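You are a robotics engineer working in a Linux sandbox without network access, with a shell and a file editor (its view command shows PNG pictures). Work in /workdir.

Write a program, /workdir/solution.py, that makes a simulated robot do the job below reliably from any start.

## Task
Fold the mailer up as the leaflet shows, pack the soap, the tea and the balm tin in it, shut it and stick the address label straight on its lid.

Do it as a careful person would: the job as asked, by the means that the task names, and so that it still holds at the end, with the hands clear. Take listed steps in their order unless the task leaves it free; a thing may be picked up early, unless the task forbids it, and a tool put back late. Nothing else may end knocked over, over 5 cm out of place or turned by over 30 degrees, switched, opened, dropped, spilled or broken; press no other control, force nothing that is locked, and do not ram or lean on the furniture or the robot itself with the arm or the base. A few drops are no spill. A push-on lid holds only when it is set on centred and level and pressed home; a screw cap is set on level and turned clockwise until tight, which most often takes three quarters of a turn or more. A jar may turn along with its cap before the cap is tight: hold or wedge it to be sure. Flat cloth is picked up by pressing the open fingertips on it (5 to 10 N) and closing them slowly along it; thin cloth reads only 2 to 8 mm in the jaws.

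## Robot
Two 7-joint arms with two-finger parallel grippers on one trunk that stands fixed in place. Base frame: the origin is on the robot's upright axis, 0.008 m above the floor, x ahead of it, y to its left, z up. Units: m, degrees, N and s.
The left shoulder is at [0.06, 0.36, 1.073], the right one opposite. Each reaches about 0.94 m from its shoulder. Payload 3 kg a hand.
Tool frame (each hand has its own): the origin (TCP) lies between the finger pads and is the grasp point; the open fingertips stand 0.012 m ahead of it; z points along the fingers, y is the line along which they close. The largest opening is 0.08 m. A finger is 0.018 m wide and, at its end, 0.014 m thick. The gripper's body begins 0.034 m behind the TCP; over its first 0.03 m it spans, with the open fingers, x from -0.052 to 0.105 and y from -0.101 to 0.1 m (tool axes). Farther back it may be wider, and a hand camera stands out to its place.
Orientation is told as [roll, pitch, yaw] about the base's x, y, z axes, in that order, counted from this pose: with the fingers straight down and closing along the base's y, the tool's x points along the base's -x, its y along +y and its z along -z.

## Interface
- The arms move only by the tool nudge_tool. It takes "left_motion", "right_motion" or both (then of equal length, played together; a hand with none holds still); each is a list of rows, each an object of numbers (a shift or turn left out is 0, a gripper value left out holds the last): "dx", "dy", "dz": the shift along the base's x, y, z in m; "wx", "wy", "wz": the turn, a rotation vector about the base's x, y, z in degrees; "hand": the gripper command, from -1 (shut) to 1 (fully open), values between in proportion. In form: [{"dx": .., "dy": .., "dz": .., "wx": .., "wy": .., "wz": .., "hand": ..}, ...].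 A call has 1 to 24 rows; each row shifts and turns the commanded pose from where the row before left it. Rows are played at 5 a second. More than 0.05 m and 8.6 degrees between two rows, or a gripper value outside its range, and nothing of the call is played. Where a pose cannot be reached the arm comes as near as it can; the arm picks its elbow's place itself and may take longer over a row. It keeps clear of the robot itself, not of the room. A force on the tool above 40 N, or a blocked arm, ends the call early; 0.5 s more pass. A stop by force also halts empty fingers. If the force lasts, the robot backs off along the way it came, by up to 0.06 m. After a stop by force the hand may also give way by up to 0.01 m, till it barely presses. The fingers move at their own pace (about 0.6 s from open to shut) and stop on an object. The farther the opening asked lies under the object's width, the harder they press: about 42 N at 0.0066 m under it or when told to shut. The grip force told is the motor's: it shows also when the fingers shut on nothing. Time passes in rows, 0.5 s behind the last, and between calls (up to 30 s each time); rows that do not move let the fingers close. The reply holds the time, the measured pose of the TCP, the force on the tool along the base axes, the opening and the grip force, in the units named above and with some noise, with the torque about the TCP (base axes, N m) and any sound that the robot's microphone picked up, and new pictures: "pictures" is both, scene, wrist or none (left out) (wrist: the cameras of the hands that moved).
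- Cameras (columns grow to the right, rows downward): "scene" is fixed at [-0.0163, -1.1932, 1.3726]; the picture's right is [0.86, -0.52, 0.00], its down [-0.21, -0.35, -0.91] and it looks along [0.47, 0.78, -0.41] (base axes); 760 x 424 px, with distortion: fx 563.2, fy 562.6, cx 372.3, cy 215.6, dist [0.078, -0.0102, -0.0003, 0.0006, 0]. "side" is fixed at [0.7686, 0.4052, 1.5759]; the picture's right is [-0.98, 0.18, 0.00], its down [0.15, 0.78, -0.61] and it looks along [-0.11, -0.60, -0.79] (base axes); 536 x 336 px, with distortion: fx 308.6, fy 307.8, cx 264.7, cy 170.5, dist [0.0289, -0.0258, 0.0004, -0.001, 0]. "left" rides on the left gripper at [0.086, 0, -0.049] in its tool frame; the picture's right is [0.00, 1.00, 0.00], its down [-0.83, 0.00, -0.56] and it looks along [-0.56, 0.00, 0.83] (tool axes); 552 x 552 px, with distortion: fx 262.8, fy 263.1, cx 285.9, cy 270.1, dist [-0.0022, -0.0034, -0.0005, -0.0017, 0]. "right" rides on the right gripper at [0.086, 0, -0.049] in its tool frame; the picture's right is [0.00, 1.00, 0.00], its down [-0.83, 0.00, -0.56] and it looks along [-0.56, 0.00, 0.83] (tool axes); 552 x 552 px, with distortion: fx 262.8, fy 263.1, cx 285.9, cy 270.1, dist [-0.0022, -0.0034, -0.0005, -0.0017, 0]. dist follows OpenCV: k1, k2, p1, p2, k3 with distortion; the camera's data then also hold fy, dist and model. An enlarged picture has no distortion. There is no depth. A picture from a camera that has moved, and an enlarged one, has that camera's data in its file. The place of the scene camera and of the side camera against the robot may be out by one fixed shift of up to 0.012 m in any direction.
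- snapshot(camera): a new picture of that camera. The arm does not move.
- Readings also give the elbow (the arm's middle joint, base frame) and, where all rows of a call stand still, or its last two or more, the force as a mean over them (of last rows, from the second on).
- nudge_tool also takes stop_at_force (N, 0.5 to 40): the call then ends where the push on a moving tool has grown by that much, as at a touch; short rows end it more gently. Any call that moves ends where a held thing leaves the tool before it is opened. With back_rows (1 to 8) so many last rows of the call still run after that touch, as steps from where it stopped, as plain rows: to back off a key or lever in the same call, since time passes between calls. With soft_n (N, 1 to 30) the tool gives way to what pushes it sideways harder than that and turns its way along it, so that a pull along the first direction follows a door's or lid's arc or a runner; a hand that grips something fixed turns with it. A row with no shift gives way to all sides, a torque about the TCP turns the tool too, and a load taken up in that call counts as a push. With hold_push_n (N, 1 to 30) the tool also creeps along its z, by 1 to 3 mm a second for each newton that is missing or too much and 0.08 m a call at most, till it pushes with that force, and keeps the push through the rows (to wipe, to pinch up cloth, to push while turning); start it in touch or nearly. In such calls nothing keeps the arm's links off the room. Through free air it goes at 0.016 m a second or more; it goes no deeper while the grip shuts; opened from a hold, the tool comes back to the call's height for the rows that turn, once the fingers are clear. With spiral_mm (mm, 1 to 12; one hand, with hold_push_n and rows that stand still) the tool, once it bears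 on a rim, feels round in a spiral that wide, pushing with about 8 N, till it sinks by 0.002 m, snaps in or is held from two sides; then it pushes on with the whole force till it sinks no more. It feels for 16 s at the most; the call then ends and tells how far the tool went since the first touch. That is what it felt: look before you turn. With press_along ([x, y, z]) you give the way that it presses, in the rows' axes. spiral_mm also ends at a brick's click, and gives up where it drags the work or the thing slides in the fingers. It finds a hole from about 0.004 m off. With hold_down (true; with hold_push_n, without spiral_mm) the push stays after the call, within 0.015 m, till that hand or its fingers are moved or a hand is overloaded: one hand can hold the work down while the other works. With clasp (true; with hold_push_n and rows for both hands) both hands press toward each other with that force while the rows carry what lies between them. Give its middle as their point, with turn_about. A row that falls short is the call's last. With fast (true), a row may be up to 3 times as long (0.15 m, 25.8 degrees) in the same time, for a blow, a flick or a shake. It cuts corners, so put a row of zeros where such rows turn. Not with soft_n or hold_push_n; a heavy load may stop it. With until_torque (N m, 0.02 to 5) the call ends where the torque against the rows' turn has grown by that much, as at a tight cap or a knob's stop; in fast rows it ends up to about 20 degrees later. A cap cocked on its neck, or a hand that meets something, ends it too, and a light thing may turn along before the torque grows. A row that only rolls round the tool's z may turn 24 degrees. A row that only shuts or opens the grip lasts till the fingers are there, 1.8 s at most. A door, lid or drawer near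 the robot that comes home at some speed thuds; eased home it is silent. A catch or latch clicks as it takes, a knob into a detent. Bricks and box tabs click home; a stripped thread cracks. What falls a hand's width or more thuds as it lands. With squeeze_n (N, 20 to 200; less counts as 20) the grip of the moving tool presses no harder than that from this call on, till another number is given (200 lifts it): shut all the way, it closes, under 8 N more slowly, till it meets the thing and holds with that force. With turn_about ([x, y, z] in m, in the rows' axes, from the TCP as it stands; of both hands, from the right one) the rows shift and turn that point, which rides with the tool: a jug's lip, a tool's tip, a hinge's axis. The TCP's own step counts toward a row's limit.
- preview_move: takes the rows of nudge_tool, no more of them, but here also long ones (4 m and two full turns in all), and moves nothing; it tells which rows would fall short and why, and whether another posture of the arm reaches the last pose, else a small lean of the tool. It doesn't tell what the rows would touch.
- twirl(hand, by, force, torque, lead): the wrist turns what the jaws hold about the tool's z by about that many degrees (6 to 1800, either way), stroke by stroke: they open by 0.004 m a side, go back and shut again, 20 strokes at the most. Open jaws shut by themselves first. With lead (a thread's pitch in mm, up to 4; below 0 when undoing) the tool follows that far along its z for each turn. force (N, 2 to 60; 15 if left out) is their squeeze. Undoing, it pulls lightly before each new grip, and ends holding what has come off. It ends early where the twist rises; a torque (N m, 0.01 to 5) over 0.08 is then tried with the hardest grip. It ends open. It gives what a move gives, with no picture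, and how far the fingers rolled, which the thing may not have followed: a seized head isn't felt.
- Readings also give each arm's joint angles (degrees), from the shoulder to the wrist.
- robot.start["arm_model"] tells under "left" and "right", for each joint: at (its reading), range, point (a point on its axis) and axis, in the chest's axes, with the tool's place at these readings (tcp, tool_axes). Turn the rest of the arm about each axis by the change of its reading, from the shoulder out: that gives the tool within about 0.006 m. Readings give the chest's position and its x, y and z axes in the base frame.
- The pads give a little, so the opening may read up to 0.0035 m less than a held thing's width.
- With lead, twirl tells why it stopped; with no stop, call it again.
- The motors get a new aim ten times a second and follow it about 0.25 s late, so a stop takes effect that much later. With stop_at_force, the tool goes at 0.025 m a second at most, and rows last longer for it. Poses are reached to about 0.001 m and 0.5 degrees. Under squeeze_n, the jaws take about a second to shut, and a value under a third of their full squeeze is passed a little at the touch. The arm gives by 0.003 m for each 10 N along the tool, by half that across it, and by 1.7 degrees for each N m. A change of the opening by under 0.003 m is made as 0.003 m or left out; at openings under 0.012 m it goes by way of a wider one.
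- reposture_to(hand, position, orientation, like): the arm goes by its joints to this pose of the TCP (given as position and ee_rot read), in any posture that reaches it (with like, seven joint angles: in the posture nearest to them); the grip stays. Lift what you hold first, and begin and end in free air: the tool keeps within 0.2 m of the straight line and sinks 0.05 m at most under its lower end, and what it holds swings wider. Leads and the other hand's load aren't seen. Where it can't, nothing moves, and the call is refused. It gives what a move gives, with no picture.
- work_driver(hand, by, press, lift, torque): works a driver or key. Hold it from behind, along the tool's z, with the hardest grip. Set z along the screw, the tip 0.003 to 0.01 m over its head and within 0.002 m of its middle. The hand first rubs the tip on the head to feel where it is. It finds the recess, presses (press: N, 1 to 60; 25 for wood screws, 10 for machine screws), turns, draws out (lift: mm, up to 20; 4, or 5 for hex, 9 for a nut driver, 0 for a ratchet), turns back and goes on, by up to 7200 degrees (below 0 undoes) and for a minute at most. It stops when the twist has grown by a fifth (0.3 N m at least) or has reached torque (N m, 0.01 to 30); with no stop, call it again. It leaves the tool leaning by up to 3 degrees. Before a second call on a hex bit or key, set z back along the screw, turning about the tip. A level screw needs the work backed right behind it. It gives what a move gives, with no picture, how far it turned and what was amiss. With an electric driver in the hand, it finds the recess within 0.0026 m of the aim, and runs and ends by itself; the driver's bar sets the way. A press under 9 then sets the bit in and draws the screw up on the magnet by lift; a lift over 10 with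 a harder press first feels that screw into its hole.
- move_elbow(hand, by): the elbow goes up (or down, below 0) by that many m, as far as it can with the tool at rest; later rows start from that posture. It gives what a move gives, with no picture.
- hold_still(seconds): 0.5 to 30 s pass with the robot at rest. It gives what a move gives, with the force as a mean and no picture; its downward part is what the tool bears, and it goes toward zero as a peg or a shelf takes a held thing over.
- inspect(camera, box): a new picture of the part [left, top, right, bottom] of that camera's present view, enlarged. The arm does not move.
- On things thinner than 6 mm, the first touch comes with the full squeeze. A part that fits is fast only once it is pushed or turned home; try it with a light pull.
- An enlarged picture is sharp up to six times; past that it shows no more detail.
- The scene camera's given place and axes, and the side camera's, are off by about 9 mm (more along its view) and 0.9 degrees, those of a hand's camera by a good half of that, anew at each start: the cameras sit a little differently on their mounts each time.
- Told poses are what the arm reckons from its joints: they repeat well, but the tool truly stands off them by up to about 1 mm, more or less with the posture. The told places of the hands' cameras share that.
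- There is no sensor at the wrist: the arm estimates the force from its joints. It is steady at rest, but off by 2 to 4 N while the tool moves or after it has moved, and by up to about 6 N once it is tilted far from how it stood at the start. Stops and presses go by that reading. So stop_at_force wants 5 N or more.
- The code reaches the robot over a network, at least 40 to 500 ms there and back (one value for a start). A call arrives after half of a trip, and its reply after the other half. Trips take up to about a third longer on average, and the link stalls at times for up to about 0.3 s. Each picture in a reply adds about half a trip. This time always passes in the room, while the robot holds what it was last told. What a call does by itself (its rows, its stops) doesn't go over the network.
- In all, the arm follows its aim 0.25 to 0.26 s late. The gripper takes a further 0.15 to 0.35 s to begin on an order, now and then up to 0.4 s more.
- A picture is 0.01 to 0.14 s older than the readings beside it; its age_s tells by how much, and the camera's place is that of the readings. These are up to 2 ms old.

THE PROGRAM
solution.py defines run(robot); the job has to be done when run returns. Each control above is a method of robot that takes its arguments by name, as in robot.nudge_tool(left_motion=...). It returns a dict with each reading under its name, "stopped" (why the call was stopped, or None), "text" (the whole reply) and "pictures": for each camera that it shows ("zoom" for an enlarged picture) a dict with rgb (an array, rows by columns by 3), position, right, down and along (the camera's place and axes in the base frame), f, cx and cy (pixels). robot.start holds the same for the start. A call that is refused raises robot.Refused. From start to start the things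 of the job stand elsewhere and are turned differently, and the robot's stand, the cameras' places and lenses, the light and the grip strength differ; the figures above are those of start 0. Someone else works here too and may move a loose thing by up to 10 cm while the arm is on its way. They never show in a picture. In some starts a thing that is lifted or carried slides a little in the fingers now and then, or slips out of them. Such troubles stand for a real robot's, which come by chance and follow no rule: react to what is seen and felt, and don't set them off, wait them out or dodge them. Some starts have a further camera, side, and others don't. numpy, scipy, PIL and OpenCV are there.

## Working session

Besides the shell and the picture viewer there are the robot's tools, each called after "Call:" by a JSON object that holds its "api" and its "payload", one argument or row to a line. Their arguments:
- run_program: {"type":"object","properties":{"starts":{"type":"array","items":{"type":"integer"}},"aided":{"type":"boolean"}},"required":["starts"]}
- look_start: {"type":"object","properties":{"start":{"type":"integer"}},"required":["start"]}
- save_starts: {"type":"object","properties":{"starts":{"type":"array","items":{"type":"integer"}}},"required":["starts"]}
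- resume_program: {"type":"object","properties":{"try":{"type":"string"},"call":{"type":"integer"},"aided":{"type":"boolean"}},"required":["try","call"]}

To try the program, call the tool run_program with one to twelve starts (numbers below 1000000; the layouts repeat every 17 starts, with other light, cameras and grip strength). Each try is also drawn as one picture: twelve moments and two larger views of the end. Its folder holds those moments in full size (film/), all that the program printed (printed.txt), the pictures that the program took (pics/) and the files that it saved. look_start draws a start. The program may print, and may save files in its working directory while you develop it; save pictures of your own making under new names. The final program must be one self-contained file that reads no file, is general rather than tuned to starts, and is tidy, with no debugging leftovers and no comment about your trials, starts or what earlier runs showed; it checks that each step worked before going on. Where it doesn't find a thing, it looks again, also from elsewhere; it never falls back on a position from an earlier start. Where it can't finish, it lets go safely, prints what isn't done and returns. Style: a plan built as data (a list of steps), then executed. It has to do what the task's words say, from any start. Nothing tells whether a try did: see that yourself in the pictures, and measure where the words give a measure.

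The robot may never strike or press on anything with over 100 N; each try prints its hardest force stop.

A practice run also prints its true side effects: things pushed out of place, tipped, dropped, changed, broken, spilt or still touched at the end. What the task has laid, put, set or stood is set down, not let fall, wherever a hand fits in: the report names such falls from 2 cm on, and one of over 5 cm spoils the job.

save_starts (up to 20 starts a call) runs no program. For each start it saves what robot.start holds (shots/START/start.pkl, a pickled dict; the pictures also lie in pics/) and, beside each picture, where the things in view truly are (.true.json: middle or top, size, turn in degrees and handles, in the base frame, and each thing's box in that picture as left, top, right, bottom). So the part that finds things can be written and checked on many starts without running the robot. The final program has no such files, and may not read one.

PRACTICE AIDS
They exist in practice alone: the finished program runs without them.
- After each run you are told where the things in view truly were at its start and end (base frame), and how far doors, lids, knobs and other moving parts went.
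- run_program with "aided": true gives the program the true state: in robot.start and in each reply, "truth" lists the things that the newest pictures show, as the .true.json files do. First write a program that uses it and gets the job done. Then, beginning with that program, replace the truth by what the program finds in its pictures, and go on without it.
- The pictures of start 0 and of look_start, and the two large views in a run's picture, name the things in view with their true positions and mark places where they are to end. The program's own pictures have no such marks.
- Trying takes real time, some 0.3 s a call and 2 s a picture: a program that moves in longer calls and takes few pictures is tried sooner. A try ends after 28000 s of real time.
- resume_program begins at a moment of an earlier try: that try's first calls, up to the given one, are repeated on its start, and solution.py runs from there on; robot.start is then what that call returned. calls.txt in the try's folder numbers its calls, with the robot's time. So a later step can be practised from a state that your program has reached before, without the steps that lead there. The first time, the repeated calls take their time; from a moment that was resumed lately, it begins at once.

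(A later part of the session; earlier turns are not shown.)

```bash
cd /workdir && ls && cat mk.sh && cat dev/core.py
```

```text
__pycache__
dev
mk.sh
pics
runs
shots
solution.py
start0
tools
#!/bin/bash
# experiment: core + steps + helpers + stdin
cd /workdir; cat dev/core.py dev/steps.py dev/dbg.py - > solution.py; python3 -m py_compile solution.py
from collections import namedtuple

import cv2
import numpy as np
from scipy.optimize import least_squares
from scipy.spatial.transform import Rotation

HANDS = ('left', 'right')
OTHER = {'left': 'right', 'right': 'left'}
DOWNWARD = np.diag([-1.0, 1.0, -1.0])
UP = np.array([0.0, 0.0, 1.0])
TIP = 12.3
TWIST_RANGE = {'left': (-250.0, 110.0), 'right': (-110.0, 250.0)}

Pose = namedtuple('Pose', 'p R gap')


class Trouble(Exception):
    """A step did not come off."""


def sin(degrees):
    return np.sin(np.radians(degrees))


def cos(degrees):
    return np.cos(np.radians(degrees))


def wrap(degrees, period=360.0):
    return (degrees + period / 2) % period - period / 2


def heading(vector):
    return float(np.degrees(np.arctan2(vector[1], vector[0])))


def unit(vector):
    vector = np.asarray(vector, float)
    return vector / np.linalg.norm(vector)


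def turn(rotation_vector):
    return Rotation.from_rotvec(rotation_vector, degrees=True).as_matrix()


def spin(degrees):
    return turn(UP * degrees)


def turn_between(start, end):
    return Rotation.from_matrix(end @ start.T).as_rotvec(degrees=True)


def axes_from(z, x):
    z = unit(z)
    x = unit(np.asarray(x, float) - z * np.dot(z, x))
    return np.column_stack([x, np.cross(z, x), z])


def leaning(towards_x=0.0, towards_y=0.0):
    """Where the fingers point when the wrist leans that many degrees towards +x and +y."""
    return unit([-np.tan(np.radians(towards_x)), -np.tan(np.radians(towards_y)), -1.0])


def raised(pose, height):
    return pose._replace(p=pose.p + UP * height)


def drawn_back(pose, distance):
    return pose._replace(p=pose.p - pose.R[:, 2] * distance)


class Frame:
    """An origin and three axes in the base frame; the axes may be mirrored."""

    def __init__(self, origin, axes):
        self.origin, self.axes = np.asarray(origin, float), np.asarray(axes, float)

    @property
    def yaw(self):
        return heading(self.axes[:, 0])

    def out(self, points):
        return self.origin + np.asarray(points, float) @ self.axes.T

    def into(self, points):
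        return (np.asarray(points, float) - self.origin) @ self.axes

    def sub(self, origin=(0, 0, 0), x=(1, 0, 0), y=(0, 1, 0), z=(0, 0, 1)):
        return Frame(self.out(origin), self.axes @ np.column_stack([x, y, z]))

    def pose(self, point, camera, gap, fingers=(0, 0, -1), at=(0, 0, TIP), side=None):
        """The hand with its point `at` on `point`; `at` counts its y towards `side`."""
        R = axes_from(self.axes @ fingers, self.axes @ camera)
        at = np.array(at, float)
        if side is not None:
            at[1] *= np.sign(R[:, 1] @ (self.axes @ side))
        return Pose(self.out(point) - R @ at, R, gap)


class Rig:
    """The two arms, moved by poses in millimetres."""

    def __init__(self, robot):
        self.robot, self.reply = robot, robot.start
        self.aim = {hand: self.measured(hand) for hand in HANDS}
        self.heard = ''

    def measured(self, hand):
        R = Rotation.from_euler('xyz', self.reply[hand + '_ee_rot'], degrees=True).as_matrix() @ DOWNWARD
        return Pose(np.array(self.reply[hand + '_position']) * 1000, R, self.gap(hand))

    def gap(self, hand):
        return self.reply[hand + '_gripper_width'] * 1000

    def force(self, hand):
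        return np.array(self.reply[hand + '_wrist_force'])

    def rows(self, paths, step, swing):
        """Rows through the poses, both hands in step, and where the rounded rows end."""
        rows, ends = {hand: [] for hand in paths}, {hand: self.aim[hand] for hand in paths}
        for index in range(max(map(len, paths.values()))):
            goals = {hand: path[min(index, len(path) - 1)] for hand, path in paths.items()}
            count = int(np.ceil(max(max(np.linalg.norm(goal.p - ends[hand].p) / step, 1,
                                        np.linalg.norm(turn_between(ends[hand].R, goal.R)) / swing)
                                    for hand, goal in goals.items())))
            for hand, goal in goals.items():
                for left in range(count, 0, -1):
                    end = ends[hand]
                    shift = np.round((goal.p - end.p) / left, 1)
                    twist = np.round(turn_between(end.R, goal.R) / left, 1)
                    values = [*(shift / 1000), *twist, np.clip(goal.gap / 40 - 1, -1, 1)]
                    rows[hand].append(dict(zip(('dx', 'dy', 'dz', 'wx', 'wy', 'wz', 'hand'), map(float, values))))
                    ends[hand] = Pose(end.p + shift, turn(twist) @ end.R, goal.gap)
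        return rows, ends

    def move(self, paths, step=30.0, swing=8.0, **options):
        """Plays the paths; tells whether an asked-for touch ended them."""
        paths = {hand: [path] if isinstance(path, Pose) else path for hand, path in paths.items()}
        rows, ends = self.rows(paths, step, swing)
        for first in range(0, max(map(len, rows.values())), 24):
            motions = {hand + '_motion': part[first:first + 24] for hand, part in rows.items()}
            self.reply = self.robot.nudge_tool(**motions, **options)
            self.heard += self.reply['text']
            if self.reply['stopped']:
                for hand in paths:
                    self.aim[hand] = self.measured(hand)._replace(gap=self.aim[hand].gap)
                if 'stop_at_force' in options:
                    return True
                raise Trouble(self.reply['stopped'])
        self.aim.update(ends)
        return False

    def grip(self, hand, gap, **options):
        self.move({hand: [self.aim[hand]._replace(gap=gap)] * 2}, **options)

    def bear(self, hand, pose, way, lag, reach=6.0):
        """Pushes along `way` from the pose till the arm gives by `lag` (about 2 N a millimetre).

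        Tells how far past the pose it met something, or None where it met nothing within `reach`.
        """
        depth = lag
        for _ in range(12):
            self.move({hand: pose._replace(p=pose.p + way * depth)}, step=4)
            met = (self.measured(hand).p - pose.p) @ way
            if abs(depth - met - lag) < 0.6:
                return met
            if met > reach:
                break
            depth = met + lag
        return None

    @staticmethod
    def way_over(hand, start, goal, height):
        """Up to the height, across with the wrist turning inside its range, and down."""
        parts = []
        for pose in (start, goal):
            axis = np.cross(-UP, pose.R[:, 2])
            tilt = axis / max(np.linalg.norm(axis), 1e-9) * np.degrees(np.arccos(np.clip(-pose.R[2, 2], -1, 1)))
            low = TWIST_RANGE[hand][0]
            parts.append((tilt, (heading(-(turn(-tilt) @ pose.R)[:, 0]) - low) % 360 + low))
        (tilt0, twist0), (tilt1, twist1) = parts
        above = [np.array([*pose.p[:2], max(pose.p[2], height)]) for pose in (start, goal)]
        path = [start._replace(p=above[0])]
        for part in np.linspace(0, 1, int(abs(twist1 - twist0) // 60) + 2)[1:]:
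            R = turn(tilt0 + (tilt1 - tilt0) * part) @ spin(twist0 + (twist1 - twist0) * part) @ DOWNWARD
            path.append(Pose(above[0] + (above[1] - above[0]) * part, R, goal.gap))
        return path + [goal]

    def travel(self, hand, goal, height):
        self.move({hand: self.way_over(hand, self.aim[hand], goal, height)})
```

```bash
cd /workdir && cat dev/steps.py && cat dev/dbg.py && cat /tmp/e.py
```

```text
def press_on(rig, hand, pose, depth=9.0):
    """Sets the fingertips on the board and presses it to the table."""
    rig.move({hand: raised(pose, 7)})
    if rig.bear(hand, pose, -UP, depth) is None:
        raise Trouble('nothing to hold down was felt')


def prise_up(rig, hand, edge, reach, top, camera=(0, -1, 0), gap=60, bite=5.5):
    """Lifts a flat flap by the friction of one pad on its cut edge; `edge` has x pointing away from the flap."""
    def pad(out, height, lean):
        return edge.pose((out, 0, height), camera, gap, leaning(lean), (0, gap / 2, TIP), side=(1, 0, 0))

    start = pad(8, 0, 3.5)
    rig.travel(hand, raised(start, 8), edge.origin[2] + 130)
    floor = -rig.bear(hand, start, -UP, 2.5) - 0.5
    met = rig.bear(hand, pad(0, floor, 3.5), -edge.axes[:, 0], bite - 1)
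    rep(f'in {floor:.1f} {met}')
    heights = np.linspace(0, 1, 9)[1:] ** 1.4 * top
    rig.move({hand: [pad(np.sqrt((reach - bite - met) ** 2 - height ** 2) - reach, floor + height, min(25, 3.5 + 0.4 * height))
                     for height in heights]})
    rep(f'up')
    rig.move({hand: [pad(np.sqrt((reach - bite) ** 2 - height ** 2) - reach, floor + height, min(25, 3.5 + 0.4 * height))
                     for height in heights[:2:-1]] + [pad(10, top * 0.3, 15)]})
    rep('off')


def flat_hold(M, u, v, lean):
    return M.pose((u, v, 3), (0, np.sign(lean), 0), 60, leaning(0, lean), (9, 0, TIP))


def fold_front(rig, M, A, B):
    zt = M.origin[2]
    rig.travel(A, raised(flat_hold(M, 0, 75, 25), 30), zt + 150)
    press_on(rig, A, flat_hold(M, 0, 75, 25), 10)
    prise_up(rig, B, M.sub((22, -106.6, 0), (0, -1, 0), (1, 0, 0)), 155, 90)
    H = M.sub((0, -52.5, 1.5), (0, -1, 0), (1, 0, 0))

    def tip(out, height):
        return H.pose((out, 22, height), (1, 0, 0), 50, leaning(29), (-8.5, 0, TIP))

    def push(angle):
        return tip(42 * cos(angle) + 1.5 * sin(angle), max(9.5, 42 * sin(angle) - 1.5 * cos(angle)))

    rig.travel(B, tip(75, 12), zt + 100)
    rig.move({B: tip(48, 9.5)})
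    rig.move({A: [raised(rig.aim[A], 35), raised(flat_hold(M, -22, 10, 25), 25)]}, step=10)
    press_on(rig, A, flat_hold(M, -22, 10, 25), 10)
    rig.move({B: [push(angle) for angle in [*range(15, 76, 10), *range(65, 14, -10)]]})
    rep('F1')
    rig.move({A: [raised(rig.aim[A], 25), raised(flat_hold(M, -22, 28, 28), 15)]}, step=10)
    press_on(rig, A, flat_hold(M, -22, 28, 28), 10)
    rig.move({B: [push(angle) for angle in range(20, 151, 10)]})
    rep('F2')
    rig.move({B: [push(angle) for angle in range(140, 49, -10)]})
    rig.move({hand: raised(rig.aim[hand], 120) for hand in HANDS})
    rep('F')


HALF_OUTLINE = [(0, -96), (12, -106.6), (99, -106.6), (122, -103.5), (147.3, -89), (147.3, -53.5), (216.7, -46), (216.7, 46),
                (147.3, 53.5), (147.3, 89), (122, 103.5), (92.3, 107.3), (121, 128), (137, 153), (137, 185), (86.5, 204),
                (86.5, 236), (80, 251), (65, 257)]
OUTLINE = np.float32(HALF_OUTLINE + [(-u, v) for u, v in HALF_OUTLINE[:0:-1]])


def drag_blank(rig, look, spot, yaw, edge):
    """Slides the flat blank under two fingertips till its middle lies on the spot."""
    for _ in range(12):
        M = look()
        middle = M.out((0, 50, 3))
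        shift, angle = np.append(spot - middle[:2], 0), wrap(yaw - M.yaw)
        print('drag', shift, angle)
        if np.linalg.norm(shift) < 12 and abs(angle) < 5:
            return
        sweep = np.clip(angle * 1.3, -70, 70)
        paths = {}
        for hand, side in zip(HANDS, (1, -1)):
            way = spin(-sweep / 2) @ (0, side, 0)
            radius = max(r for r in range(50, 150, 5) if r == 50 or (
                cv2.pointPolygonTest(OUTLINE, tuple(M.into(middle + way * r)[:2]), True) > 24 and (middle + way * r)[0] > edge + 20))
            paths[hand] = [Frame(middle + shift * 1.1 * part, spin(sweep * (part - 0.5))).pose(
                (0, side * radius, -3), (0, side, 0), 16, leaning(-10, side * 10), (9, 21, TIP), (-1, 0, 0)) for part in np.linspace(0, 1, 9)]
        rig.move({hand: rig.way_over(hand, rig.aim[hand], raised(path[0], 15), M.origin[2] + 70) for hand, path in paths.items()})
        rig.move({hand: path[0] for hand, path in paths.items()}, step=4)
        rig.move(paths, step=12)
        rig.move({hand: raised(path[-1], 30) for hand, path in paths.items()}, step=10)


def fold_back(rig, M, A, B):
    zt = M.origin[2]
    H = M.sub((0, 52.5, 1.5), (0, 1, 0), (1, 0, 0))

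    def push(angle, reach, lean, behind=0.0, give=0.0):
        point = (reach * cos(angle) + (1.5 - give) * sin(angle), 0, reach * sin(angle) - (1.5 - give) * cos(angle))
        return H.pose(point, (1, 0, 0), 50, leaning(lean), (-8.5, 0, TIP - behind))

    def over(angle, firm=1):
        return push(angle, np.interp(angle, (100, 125), (62, 50)), np.interp(angle, (80, 100, 150), (50, 44, 25)),
                    give=firm * np.interp(angle, (100, 135, 150), (2, 7, 13)))

    rig.travel(A, push(6, 230, 30, 14), zt + 150)
    hold = flat_hold(M, 0, -28, -27)
    rig.travel(B, drawn_back(hold, 10), zt + 150)
    press_on(rig, B, hold, 11)
    rep('held', M)
    rig.move({A: [push(angle, 204, np.interp(angle, (10, 40), (30, 46)), 14) for angle in [6, *range(10, 45, 7)]] + [push(angle, 190, 46) for angle in range(50, 100, 7)]})
    rig.move({A: push(99, 62, 44)}, step=15)
    rep('down', M)
    rig.move({A: [over(angle) for angle in range(105, 141, 5)]})
    rep('over', M)
    rig.move({A: [over(angle, 0.3) for angle in range(136, 79, -8)] + [push(35, 110, 40)]}, step=15)
    rep('rest', M)
    rig.move({B: [raised(hold, 5), drawn_back(hold, 100)]}, step=15)


SIDE = {'left': -1, 'right': 1}


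def wall_hold(M, side, angle, gap, u=80, lean=10):
    along = np.array([0, -cos(angle), sin(angle)])
    return M.pose((side * u, -52.5, 1.5) + along * 24, (side, 0, 0), gap, -along * cos(lean) - (side * sin(lean), 0, 0), (0, 0, 0))


def take_wall(rig, M, hand, angle=72):
    side = SIDE[hand]
    rig.travel(hand, drawn_back(wall_hold(M, side, angle, 40), 55), M.origin[2] + 130)
    rig.move({hand: wall_hold(M, side, angle, 40)}, step=15)
    rig.grip(hand, 0)
    print('gap', rig.gap(hand), rig.reply[hand + '_finger_force'])


def brace_wall(rig, M, hand, angle=85):
    rig.move({hand: raised(wall_hold(M, SIDE[hand], angle, 0), -6)}, step=3, swing=4)


def leave_wall(rig, M, hand, angle=75):
    side = SIDE[hand]
    rig.move({hand: wall_hold(M, side, angle, 0)}, step=3, swing=4)
    rig.grip(hand, 40)
    rig.move({hand: drawn_back(rig.aim[hand], 70)})


def fold_ear(rig, M, hand, end, wall, first=0):
    E = M.sub((SIDE[hand] * 100, end * 52.5, 1.5), (SIDE[hand], 0, 0), (0, end, 0))

    def push(angle, off=0.0):
        point = (32 * cos(angle) + (1.5 + off) * sin(angle), 30 * cos(wall) / sin(wall) - 32 * sin(angle) + (10.5 + off) * np.clip(3 * cos(angle), -1, 1), 26)
        forward = np.interp(angle, (35, 70, 110, 150), (0, 26, 26, 14)) * (end > 0)
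        return E.pose(point, (0, -end, 0), 44, leaning(15, -forward), (0, -36, TIP), (1, 0, 0))

    rig.travel(hand, push(first, 14), M.origin[2] + 85)
    rep('at ear', M)
    rig.move({hand: [push(angle) for angle in range(first, 61, 10)]})
    rep('60 ' + near(rig.measured(hand), tframe(), lim=2), M)
    rig.move({hand: [push(angle) for angle in range(70, 181, 10)]})
    rep('in', M)
    rig.move({hand: [push(angle) for angle in range(165, 59, -15)]})
    rep('rest', M)


def lift_side(rig, M, hand):
    side, holder = SIDE[hand], OTHER[hand]
    S = M.sub((side * 103.3, 0, 1.5), (side, 0, 0), (0, 1, 0))

    def pad(angle, out=0):
        return S.pose((112 * cos(angle) + out, -4, 112 * sin(angle)), (0, -1, 0), 36, leaning(25, -8 * min(1, angle / 60)), (0, 18, 0), (1, 0, 0))

    rig.travel(hand, pad(10, 25), M.origin[2] + 80)
    rig.move({holder: [wall_hold(M, -side, 72, 0), raised(wall_hold(M, -side, 66, 0), 22)]}, step=8)
    rep('lifted', M)
    rig.move({hand: pad(10)}, step=10)
    rep('under', M)
    rig.move({holder: wall_hold(M, -side, 72, 0)}, step=8)
    brace_wall(rig, M, holder)
    rep('down', M)
    rig.move({hand: [pad(angle) for angle in range(20, 101, 10)]})
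    rep('up', M)
    rig.move({hand: [pad(angle) for angle in range(90, 39, -10)] + [pad(30, 35)]})
    rep('rest', M)


def roll_side(rig, M, hand):
    side = SIDE[hand]
    S = M.sub((side * 103.3, 0, 1.5), (side, 0, 0), (0, 1, 0))

    def shove(out, height, gap=20, lean=20):
        return S.pose((out, -8, height), (0, -1, 0), gap, leaning(lean, -8), (0, -gap / 2 - 14, TIP), (1, 0, 0))

    def straddle(out, height, gap, lean):
        return S.pose((out, -8, height), (0, -1, 0), gap, leaning(lean, -8), (0, -gap / 2, TIP), (1, 0, 0))

    rig.travel(hand, shove(125, 45), M.origin[2] + 110)
    rep('before', M)
    rig.move({hand: [shove(100 * cos(a), 100 * sin(a)) for a in range(30, 91, 10)]})
    rep('up', M); shot('up', M=M, c=(side * 100, 0, 60), half=120, cam='side')
    rig.move({hand: [shove(-40 * sin(a), 58 + 40 * cos(a), 60) for a in (0, 20, 40, 60, 80)] + [straddle(*q) for q in ((-38, 60, 60, 20), (-38, 47, 60, 20), (-34, 35, 60, 15))]}, step=8)
    rep('over', M)
    stepwise(rig, hand, [straddle(*q) for q in ((-34, 35, 38, 15), (-26, 26, 30, 8), (-16, 22, 20, 0), (-8, 22, 10, 0), (-3.4, 22, 0, 0))], M)
    print(SPY.n)
    print(rig.gap(hand)); shot('pinch', M=M, c=(side * 100, 0, 60), half=120, cam='side')
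    rig.grip(hand, 40)
    rep('open', M)
    rig.move({hand: raised(rig.aim[hand], 70)})
    shot('w', cam=hand)


def ear_hold(M, side, angle, gap):
    along, inward = np.array([0, cos(angle), sin(angle)]), np.array([0, -sin(angle), cos(angle)])
    return M.pose((side * 100, 52.5, 1.5) + along * 28 + inward * 30, (0, -1, 0), gap, leaning(0, 60 - angle), (0, 0, 0))


def raise_back(rig, M, hand):
    side = SIDE[hand]
    rig.travel(hand, ear_hold(M, side, 66, 40), M.origin[2] + 90)
    rig.grip(hand, 0)
    rig.move({hand: [ear_hold(M, side, angle, 0) for angle in (75, 85, 92)]})
    rep('pulled', M)
    rig.move({hand: [ear_hold(M, side, angle, 0) for angle in (88, 84, 80)]})
    rig.grip(hand, 40)
    rig.move({hand: raised(rig.aim[hand], 60)})
    rep('raised', M)

# ---------------------------------------------------------------- development helpers
np.set_printoptions(precision=1, suppress=True, linewidth=200)
SH={'right inner wall':'RI','right wall top':'RT','right outer wall':'RO','left inner wall':'LI','left wall top':'LT','left outer wall':'LO','right front ear':'RFe','left front ear':'LFe','right back ear':'RBe','left back ear':'LBe','front wall':'F','back wall':'B','lid':'Lid','tuck flap':'Tk','left lid wing':'LW','right lid wing':'RW'}
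class Spy:
    def __init__(s,robot):
        s.r=robot; s.start=robot.start; s.Refused=robot.Refused; s.T={}; s.n=0; s.shots=[]; s.seen={}; s.cams={}; s.note(robot.start); s.last=robot.start
        global SPY; SPY=s
    def note(s,r):
        new={t['name']:t for t in r.get('truth') or []}; s.T.update(new)
        for wall in('front','back'):
            for sd in('left','right'):
                e=new.get(f'mailer {sd} {wall} ear'); k=f'mailer {wall} wall'
                if e and k not in new and 'mailer' in s.T and 'axis' in e:
                    a=np.array(e['axis']); a=a*np.sign(a[2]+1e-9); y=s.T['mailer']['yaw']
                    if a[2]>.3: s.T[k]={'moves':1,'now':np.degrees(np.arctan2(a[2],(a@(-sin(y),cos(y),0))*(1 if wall=='back' else -1)))}
        for k,v in (r.get('pictures') or {}).items(): s.cams[k]=v
    def __getattr__(s,name):
        def f(**k):
            r=getattr(s.r,name)(**k); s.n+=1; s.note(r)
            if 'left_position' in r: s.last=r
            if name=='nudge_tool':
                ex=[l for l in r['text'].split('\n') if not l.startswith(('left_','right_','time_s','chest')) and 'joints allow' not in l and 'stops so far' not in l and not('stop_at_force' in k and 'stopped in row' in l and 'limit at 40' not in l)]
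                if ex: print(f'  >>{s.n}',' | '.join(ex)[:130])
            return r
        return f
def tframe(zt=None):
    m=SPY.T['mailer']; c=np.array(m['centre'])*1000
    return Frame([c[0],c[1],zt if zt else ZT[0]],spin(m['yaw']))
ZT=[0]
def tzt():
    m=SPY.T['mailer']; ZT[0]=(m['foot_top_z'][0]+m['centre'][2]-.0015)*500; return ZT[0]
def rep(tag='',M=None,full=False):
    now={SH[k[7:]]:round(x['now']) for k,x in SPY.T.items() if 'moves' in x}
    a=' '.join(f'{k}={v}' for k,v in sorted(now.items()) if (abs(v-SPY.seen.get(k,0))>1 or (full and v)))
    SPY.seen.update({k:v for k,v in now.items() if abs(v-SPY.seen.get(k,0))>1})
    m=SPY.T['mailer']; M=M or tframe(); q=M.into(np.array(m['centre'])*1000)
    f=lambda h:','.join(f'{x:.0f}' for x in np.array(SPY.last[h+'_wrist_force'])@M.axes)
    print(f"{tag}: {a} |{q[0]:.0f},{q[1]:.0f} {wrap(m['yaw']-M.yaw):.0f} t{m['tilt']}|{f('left')}|{f('right')}")
def shot(tag='',c=(0,0,40),half=200,cam='scene',M=None):
    if cam in('scene','side'):
        if cam not in SPY.cams: SPY.snapshot(camera=cam)
        p=SPY.cams[cam]; d=(M or tframe()).out(c)/1000-p['position']; z=d@p['along']
        u=p['cx']+p['f']*(d@p['right'])/z; v=p['cy']+p['f']*(d@p['down'])/z; k=p['f']*half/1000/z; H,W=p['rgb'].shape[:2]
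        im=SPY.inspect(camera=cam,box=[int(max(0,u-k)),int(max(0,v-k*.56)),int(min(W,u+k)),int(min(H,v+k*.56))])['pictures']['zoom']['rgb']
    else: im=SPY.snapshot(camera=cam)['pictures'][cam]['rgb']
    sheet(im,tag)
def sheet(im,tag=''):
    k=min(440/im.shape[1],250/im.shape[0]); im=cv2.resize(np.ascontiguousarray(im),None,fx=k,fy=k,interpolation=cv2.INTER_AREA)
    o=np.zeros((250,440,3),np.uint8); o[:im.shape[0],:im.shape[1]]=im[:250,:440]
    cv2.putText(o,str(tag),(3,14),0,.5,(255,255,0),1); SPY.shots.append(o)
    S=SPY.shots+[o*0]*(-len(SPY.shots)%3)
    cv2.imwrite('sheet.png',np.vstack([np.hstack(S[i:i+3]) for i in range(0,len(S),3)])[...,::-1])
PANELS={ # name: (parent, hinge point, outward direction, polygon in flat uv)
 'base':(None,None,None,[(-103.3,-52.5),(103.3,-52.5),(103.3,52.5),(-103.3,52.5)]),
 'F':('base',(0,-52.5),(0,-1),[(-100,-52.5),(100,-52.5),(100,-106.6),(-100,-106.6)]),
 'B':('base',(0,52.5),(0,1),[(-100,52.5),(100,52.5),(100,107.3),(-100,107.3)]),
 'Lid':('B',(0,107.3),(0,1),[(-92.3,107.3),(92.3,107.3),(92.3,209.1),(-92.3,209.1)]),
 'Tk':('Lid',(0,209.1),(0,1),[(-86.5,209.1),(86.5,209.1),(86.5,236),(80,251),(65,257),(-65,257),(-80,251),(-86.5,236)])}
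for _n,_s in(('L',-1),('R',1)):
    _m=lambda P:[(_s*u,v) for u,v in P]
    PANELS[_n+'Fe']=('F',(_s*100,0),(_s,0),_m([(100,-55),(147.3,-59),(147.3,-89),(122,-103.5),(100,-103.5)]))
    PANELS[_n+'Be']=('B',(_s*100,0),(_s,0),_m([(100,55),(147.3,59),(147.3,89),(122,103.5),(100,103.5)]))
    PANELS[_n+'O']=('base',(_s*103.3,0),(_s,0),_m([(103.3,-53.5),(158.3,-53.5),(158.3,53.5),(103.3,53.5)]))
    PANELS[_n+'T']=(_n+'O',(_s*158.3,0),(_s,0),_m([(158.3,-50),(165.1,-50),(165.1,50),(158.3,50)]))
    PANELS[_n+'I']=(_n+'T',(_s*165.1,0),(_s,0),_m([(165.1,-49),(216.7,-46),(216.7,46),(165.1,49)]))
    PANELS[_n+'W']=('Lid',(_s*92.3,0),(_s,0),_m([(92.3,109),(106,114),(121,128),(137,153),(137,185),(92.3,202)]))
def panel_frames(ang):
    T={'base':(np.eye(3),np.array([0,0,1.5]))}
    for n,(par,h,d,P) in PANELS.items():
        if par:
            R=turn(np.cross([*d,0],UP)*ang.get(n,0)); h=np.array([*h,0.]); R0,t0=T[par]; T[n]=(R0@R,t0+R0@(h-R@h))
    return T
def hand_cloud(gap):
    def prism(z0,z1,b0,b1,st=4):
        out=[]
        n=max(2,int(abs(z1-z0)/st)+1)
        for i,t in enumerate(np.linspace(0,1,n)):
            b=np.array(b0)*(1-t)+np.array(b1)*t
            X,Y=np.meshgrid(np.linspace(b[0],b[1],max(2,int(abs(b[1]-b[0])/st)+1)),np.linspace(b[2],b[3],max(2,int(abs(b[3]-b[2])/st)+1)))
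            k=np.ones(X.shape,bool)
            if 0<i<n-1: k[1:-1,1:-1]=False
            out.append(np.c_[X[k],Y[k],np.full(k.sum(),z0+(z1-z0)*t)])
        return np.vstack(out)
    g=gap/2; a=np.radians(np.arange(0,360,8))
    return {'f+':prism(12.3,-34,(-9,9,g,g+14),(-10.5,10.5,g,g+26),2),'f-':prism(12.3,-34,(-9,9,-g,-g-14),(-10.5,10.5,-g,-g-26),2),
      'body':np.vstack([prism(-34,-70,(-18,18,-101,101),(-30,30,-101,101),5),prism(-70,-100,(-30,30,-101,101),(-30,30,-101,95),5)]),'dark':prism(-40,-95,(-54,-32,-20,20),(-54,-32,-20,20)),'cam':prism(-48,-85,(72,108,-18,18),(72,108,-18,18)),
      'wrist':np.vstack([np.c_[45*np.cos(a),45*np.sin(a),a*0+z] for z in range(-100,-260,-8)]+[prism(-120,-160,(-30,30,-97,0),(-30,30,-97,0),6)])}
def near(pose,M,ang=None,lim=3.5):
    if ang is None: ang={SH[k[7:]]:x['now'] for k,x in SPY.T.items() if 'moves' in x}
    out=[]
    for part,C in hand_cloud(pose.gap).items():
        Q=M.into(pose.p+C@pose.R.T)
        if Q[:,2].min()<lim: out.append(f'{part}/table {Q[:,2].min():.0f}')
        for n,(R,t) in panel_frames(ang).items():
            q=(Q-t)@R; P=np.array(PANELS[n][3],float); E=np.roll(P,-1,0)-P; N=np.c_[E[:,1],-E[:,0]]; N/=np.linalg.norm(N,axis=1)[:,None]
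            if ((P.mean(0)-P)*N).sum(1).max()>0: N=-N
            d=np.maximum((q[:,:2]@N.T-(P*N).sum(1)).max(1),np.abs(q[:,2])-1.5); i=d.argmin()
            if d[i]<lim: out.append(f'{part}/{n} {d[i]:.0f}'+(f'x{(d<0).sum()}' if (d<0).sum()>3 else ''))
    return ' '.join(out)
def apart(p1,p2):
    from scipy.spatial import cKDTree
    A,B=[{k:p.p+C@p.R.T for k,C in hand_cloud(p.gap).items()} for p in(p1,p2)]
    return min((round(cKDTree(b).query(a)[0].min()),k,l) for k,a in A.items() for l,b in B.items())
def stepwise(rig,hand,poses,M,tags=None,**k):
    for i,p in enumerate(poses):
        try: rig.move({hand:p},**k)
        finally: rep(f'{tags[i] if tags is not None else i} '+near(rig.measured(hand),tframe(),lim=2),M)
def run(robot):
    rig=Rig(Spy(robot)); ZT[0]=731.6
    M=Frame([602,0,ZT[0]],spin(-90))
    p=raised(wall_hold(M,-1,85,0,79),-4); rig.aim['left']=p
    rig.move({'right':rig.aim['right']._replace(p=rig.aim['right'].p+(0,-25,0))})
    M=tframe()
    rig.move({'left':raised(wall_hold(M,-1,78,0),2)},step=3); rig.grip('left',16)
    print('met',rig.bear('left',wall_hold(M,-1,80,16),-UP,4)); rig.grip('left',0); brace_wall(rig,M,'left'); rep('seated '+near(rig.measured('left'),tframe()),M)
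    side=1; hand='right'; M2=tframe()
    rig.travel(hand, ear_hold(M2, side, 60, 40), M.origin[2] + 110); rep('at '+near(rig.measured(hand),M2),M)
    rig.grip(hand, 0)
    rig.move({hand: [ear_hold(M2, side, angle, 0) for angle in (75, 85, 91)]})
    rep('pulled', M,True)
    for a in (92,95,98):
        brace_wall(rig,M,'left',a);rep('clamp '+near(rig.measured('left'),M2),M); print(rig.reply['left_wrist_torque'])
    rig.grip(hand, 40)
    rig.move({hand: raised(rig.aim[hand], 80)})
    rep('raised', M); print(SPY.n)
    roll_side(rig,tframe(),'right')
    rep('end',M,True); shot('end',M=M,half=250,c=(0,0,60),cam='side')
```

```bash
cd /workdir; ls runs | tail -20; ls start0/pics; ls shots/15 shots/15/pics
```

```text
035_start15
036_start15
037_start15
038_start15
039_start15
040_start15
041_start15
042_start15
043_start15
044_start15
045_start15
046_start15
047_start15
048_start15
049_start15
050_start15
051_start15
052_start15
053_start15
054_start15
000_left.json
000_left.png
000_right.json
000_right.png
000_scene.json
000_scene.png
000_side.json
000_side.png
shots/15:
pics
start.pkl

shots/15/pics:
000_left.json
000_left.png
000_left.true.json
000_right.json
000_right.png
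000_right.true.json
000_scene.json
000_scene.png
000_scene.true.json
000_side.json
000_side.png
000_side.true.json
```

View /workdir/start0/pics/000_scene.png

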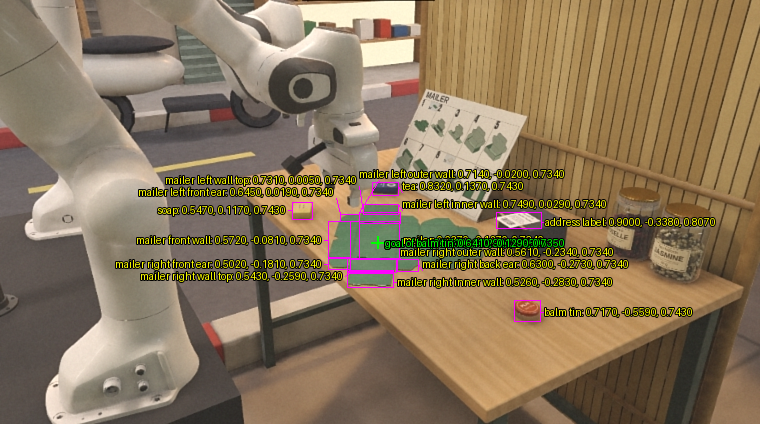

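```bash
cd /workdir && ls runs/054_start15 runs/054_start15/film runs/046_start15 runs/046_start15/film pics; cat runs/054_start15/printed.txt; cat shots/15/pics/000_scene.true.json | head -c 6000
```

```text
pics:

runs/046_start15:
calls.txt
film
film.png
pics
printed.txt
sheet.png
solution.py

runs/046_start15/film:
00_135s.png
01_144s.png
02_152s.png
03_161s.png
04_170s.png
05_182s.png
06_193s.png
07_206s.png
08_217s.png
09_230s.png
10_232s.png
11_233s.png

runs/054_start15:
calls.txt
film
film.png
pics
printed.txt
sheet.png
solution.py

runs/054_start15/film:
00_186s.png
01_186s.png
02_197s.png
03_197s.png
04_197s.png
05_207s.png
06_207s.png
07_218s.png
08_218s.png
09_218s.png
10_229s.png
11_229s.png
met 0.8353860722930904
seated f+/F -0x20 f-/F -1x150 body/F 1 body/LFe 1: B=58 F=80 LBe=81 LFe=91 RBe=88 RFe=89 RO=33 RT=2 |-2,4 1 t0|-3,0,13|1,-0,-0
at : RW=-2 |-2,4 1 t0|-2,2,12|1,1,1
pulled: B=89 F=82 LBe=81 LFe=91 RBe=90 RFe=89 RO=28 RT=2 RW=-2 |-2,4 1 t0|-1,3,11|-3,-2,3
clamp f+/F -1x216 f-/F -0x27 body/F 1 body/B 2 body/Lid 2 body/LFe 3 body/LBe 0 body/LW 2: F=90 |-2,4 1 t0|-2,2,9|-2,-3,3
[0.09, -0.11, 0.12]
clamp f+/F -1x190 f-/F -0x56 body/F 1 body/B 0 body/Lid -1x62 body/LFe 2 body/LBe -1 body/LW -1x40: F=93 LBe=78 |-2,4 1 t0|-2,-0,10|-3,-2,2
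[0.12, -0.28, 0.17]
clamp f+/F -0x35 f-/F -1x152 body/F 1 body/B -1x14 body/Lid -1x70 body/LFe 2 body/LBe -1 body/LW -1x46: LBe=68 |-1,4 1 t0|-0,-2,9|-3,-0,4
[0.18, -0.93, 0.16]
raised: B=74 LBe=65 RBe=88 RO=32 |-1,4 1 t0|-1,-2,12|0,-0,-0
15
before:  |0,0 0 t0|1,-2,12|0,0,1
up: RI=3 RO=87 RT=6 |-1,0 0 t0|-0,-1,12|2,-0,-1
over: RBe=96 RFe=93 RI=72 RO=91 RT=59 |-1,0 0 t0|-0,-3,13|-1,-1,5
0 f+/RI -0 f-/RO 1: RBe=94 RFe=90 RI=75 |-1,0 0 t0|-0,-3,12|-1,-1,1
1 f+/RI 0 f-/RO 1: RI=94 RT=53 |0,0 0 t0|1,-2,11|-2,-1,5
2 f+/RI -0 f-/RO -1x156 f-/RT -0: RBe=90 RI=107 RO=89 RT=50 |2,-0 0 t0|3,-0,10|-3,-2,6
3 f+/RI -0 f-/RO -1x158 f-/RT -0: B=76 RI=114 RT=48 |2,-0 0 t0|4,0,10|-7,-3,6
4 f+/RI -0 f-/RO -1x158 f-/RT -0:  |2,-0 0 t0|3,0,10|-7,-2,6
25
19.0
open: RI=104 RT=46 |1,-1 -1 t0|3,-0,11|-1,-1,1
end: B=75 F=93 LBe=65 LFe=91 RBe=86 RFe=89 RI=63 RO=51 RT=32 RW=-2 |0,4 1 t0|2,1,10|0,-1,-0
{"time_s": 0.0, "things": [{"name": "mailer", "centre": [0.647, -0.155, 0.733], "size": [0.206, 0.105, 0.003], "yaw": -1.0, "tilt": 0, "foot_top_z": [0.732, 0.735], "box": [371, 251, 465, 280]}, {"name": "soap", "centre": [0.563, 0.153, 0.743], "size": [0.076, 0.05, 0.022], "yaw": -77.0, "tilt": 0, "foot_top_z": [0.732, 0.754], "box": [386, 309, 419, 339]}, {"name": "mailer inside", "top": [0.648, -0.151, 0.735], "size": [0.162, 0.078], "yaw": -1.0}, {"name": "tea", "centre": [0.764, 0.209, 0.743], "size": [0.042, 0.075, 0.022], "yaw": -60.0, "tilt": 0, "foot_top_z": [0.732, 0.754], "box": [277, 305, 316, 327]}, {"name": "balm tin", "centre": [0.639, -0.331, 0.742], "size": [0.048, 0.048, 0.021], "yaw": 17.0, "tilt": 0, "foot_top_z": [0.732, 0.753], "box": [436, 233, 454, 246]}, {"name": "address label", "centre": [0.814, -0.453, 0.807], "size": [0.06, 0.085, 0.0], "yaw": -118.0, "tilt": 0, "foot_top_z":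 [0.806, 0.808], "box": [387, 194, 419, 203]}, {"name": "mailer left front ear", "centre": [0.524, -0.232, 0.733], "handles": [[0.506, -0.228, 0.733]], "moves": "turns", "axis": [0.01, 1.0, 0.0], "pivot": [0.546, -0.235, 0.733], "now": -0.0, "shut_open": [90.0, 0.0], "box": [465, 256, 489, 267]}, {"name": "mailer left inner wall", "centre": [0.455, -0.153, 0.733], "handles": [[0.436, -0.152, 0.733]], "moves": "turns", "axis": [0.01, 1.0, 0.0], "pivot": [0.482, -0.153, 0.733], "now": -0.0, "shut_open": [90.0, 0.0], "box": [479, 268, 514, 289]}, {"name": "mailer left wall top", "centre": [0.486, -0.153, 0.733], "moves": "turns", "axis": [0.01, 1.0, 0.0], "pivot": [0.489, -0.153, 0.733], "now": -0.0, "shut_open": [90.0, 0.0], "box": [477, 268, 492, 284]}, {"name": "mailer left outer wall", "centre": [0.516, -0.153, 0.733], "moves": "turns", "axis": [0.01, 1.0, 0.0], "pivot": [0.544, -0.154, 0.733], "now": -0.0, "shut_open": [90.0, 0.0], "box": [452, 264, 490, 285]}, {"name": "mailer left lid wing", "centre": [0.538, 0.005, 0.733], "handles": [[0.52, 0.016, 0.733]], "moves": "turns", "axis": [0.01, 1.0, 0.0], "pivot": [0.558, 0.003, 0.733], "now": 0.0, "shut_open": [90.0, 0.0], "box": [425, 288, 453, 308]}, {"name": "mailer left back ear", "centre": [0.526, -0.075, 0.733], "handles": [[0.508, -0.079, 0.733]], "moves": "turns", "axis": [0.01, 1.0, 0.0], "pivot": [0.549, -0.073, 0.733], "now": 0.0, "shut_open": [90.0, 0.0], "box": [443, 280, 471, 291]}, {"name": "mailer front wall", "centre": [0.646, -0.235, 0.733], "moves": "turns", "axis": [-1.0, 0.01, 0.0], "pivot": [0.647, -0.208, 0.733], "now": -0.0, "shut_open": [90.0, 0.0], "box": [391, 245, 471, 264]}, {"name": "mailer tuck flap", "centre": [0.651, 0.078, 0.733], "handles": [[0.651, 0.094, 0.733]], "moves": "turns", "axis":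 [1.0, -0.01, 0.0], "pivot": [0.65, 0.054, 0.733], "now": -0.0, "shut_open": [90.0, 0.0], "box": [339, 291, 421, 313]}, {"name": "mailer lid", "centre": [0.65, 0.003, 0.733], "moves": "turns", "axis": [1.0, -0.01, 0.0], "pivot": [0.649, -0.048, 0.733], "now": -0.0, "shut_open": [90.0, 0.0], "box": [344, 274, 440, 308]}, {"name": "mailer back wall", "centre": [0.649, -0.075, 0.733], "moves": "turns", "axis": [1.0, -0.01, 0.0], "pivot": [0.648, -0.103, 0.733], "now": -0.0, "shut_open": [90.0, 0.0], "box": [362, 265, 452, 289]}]}
```

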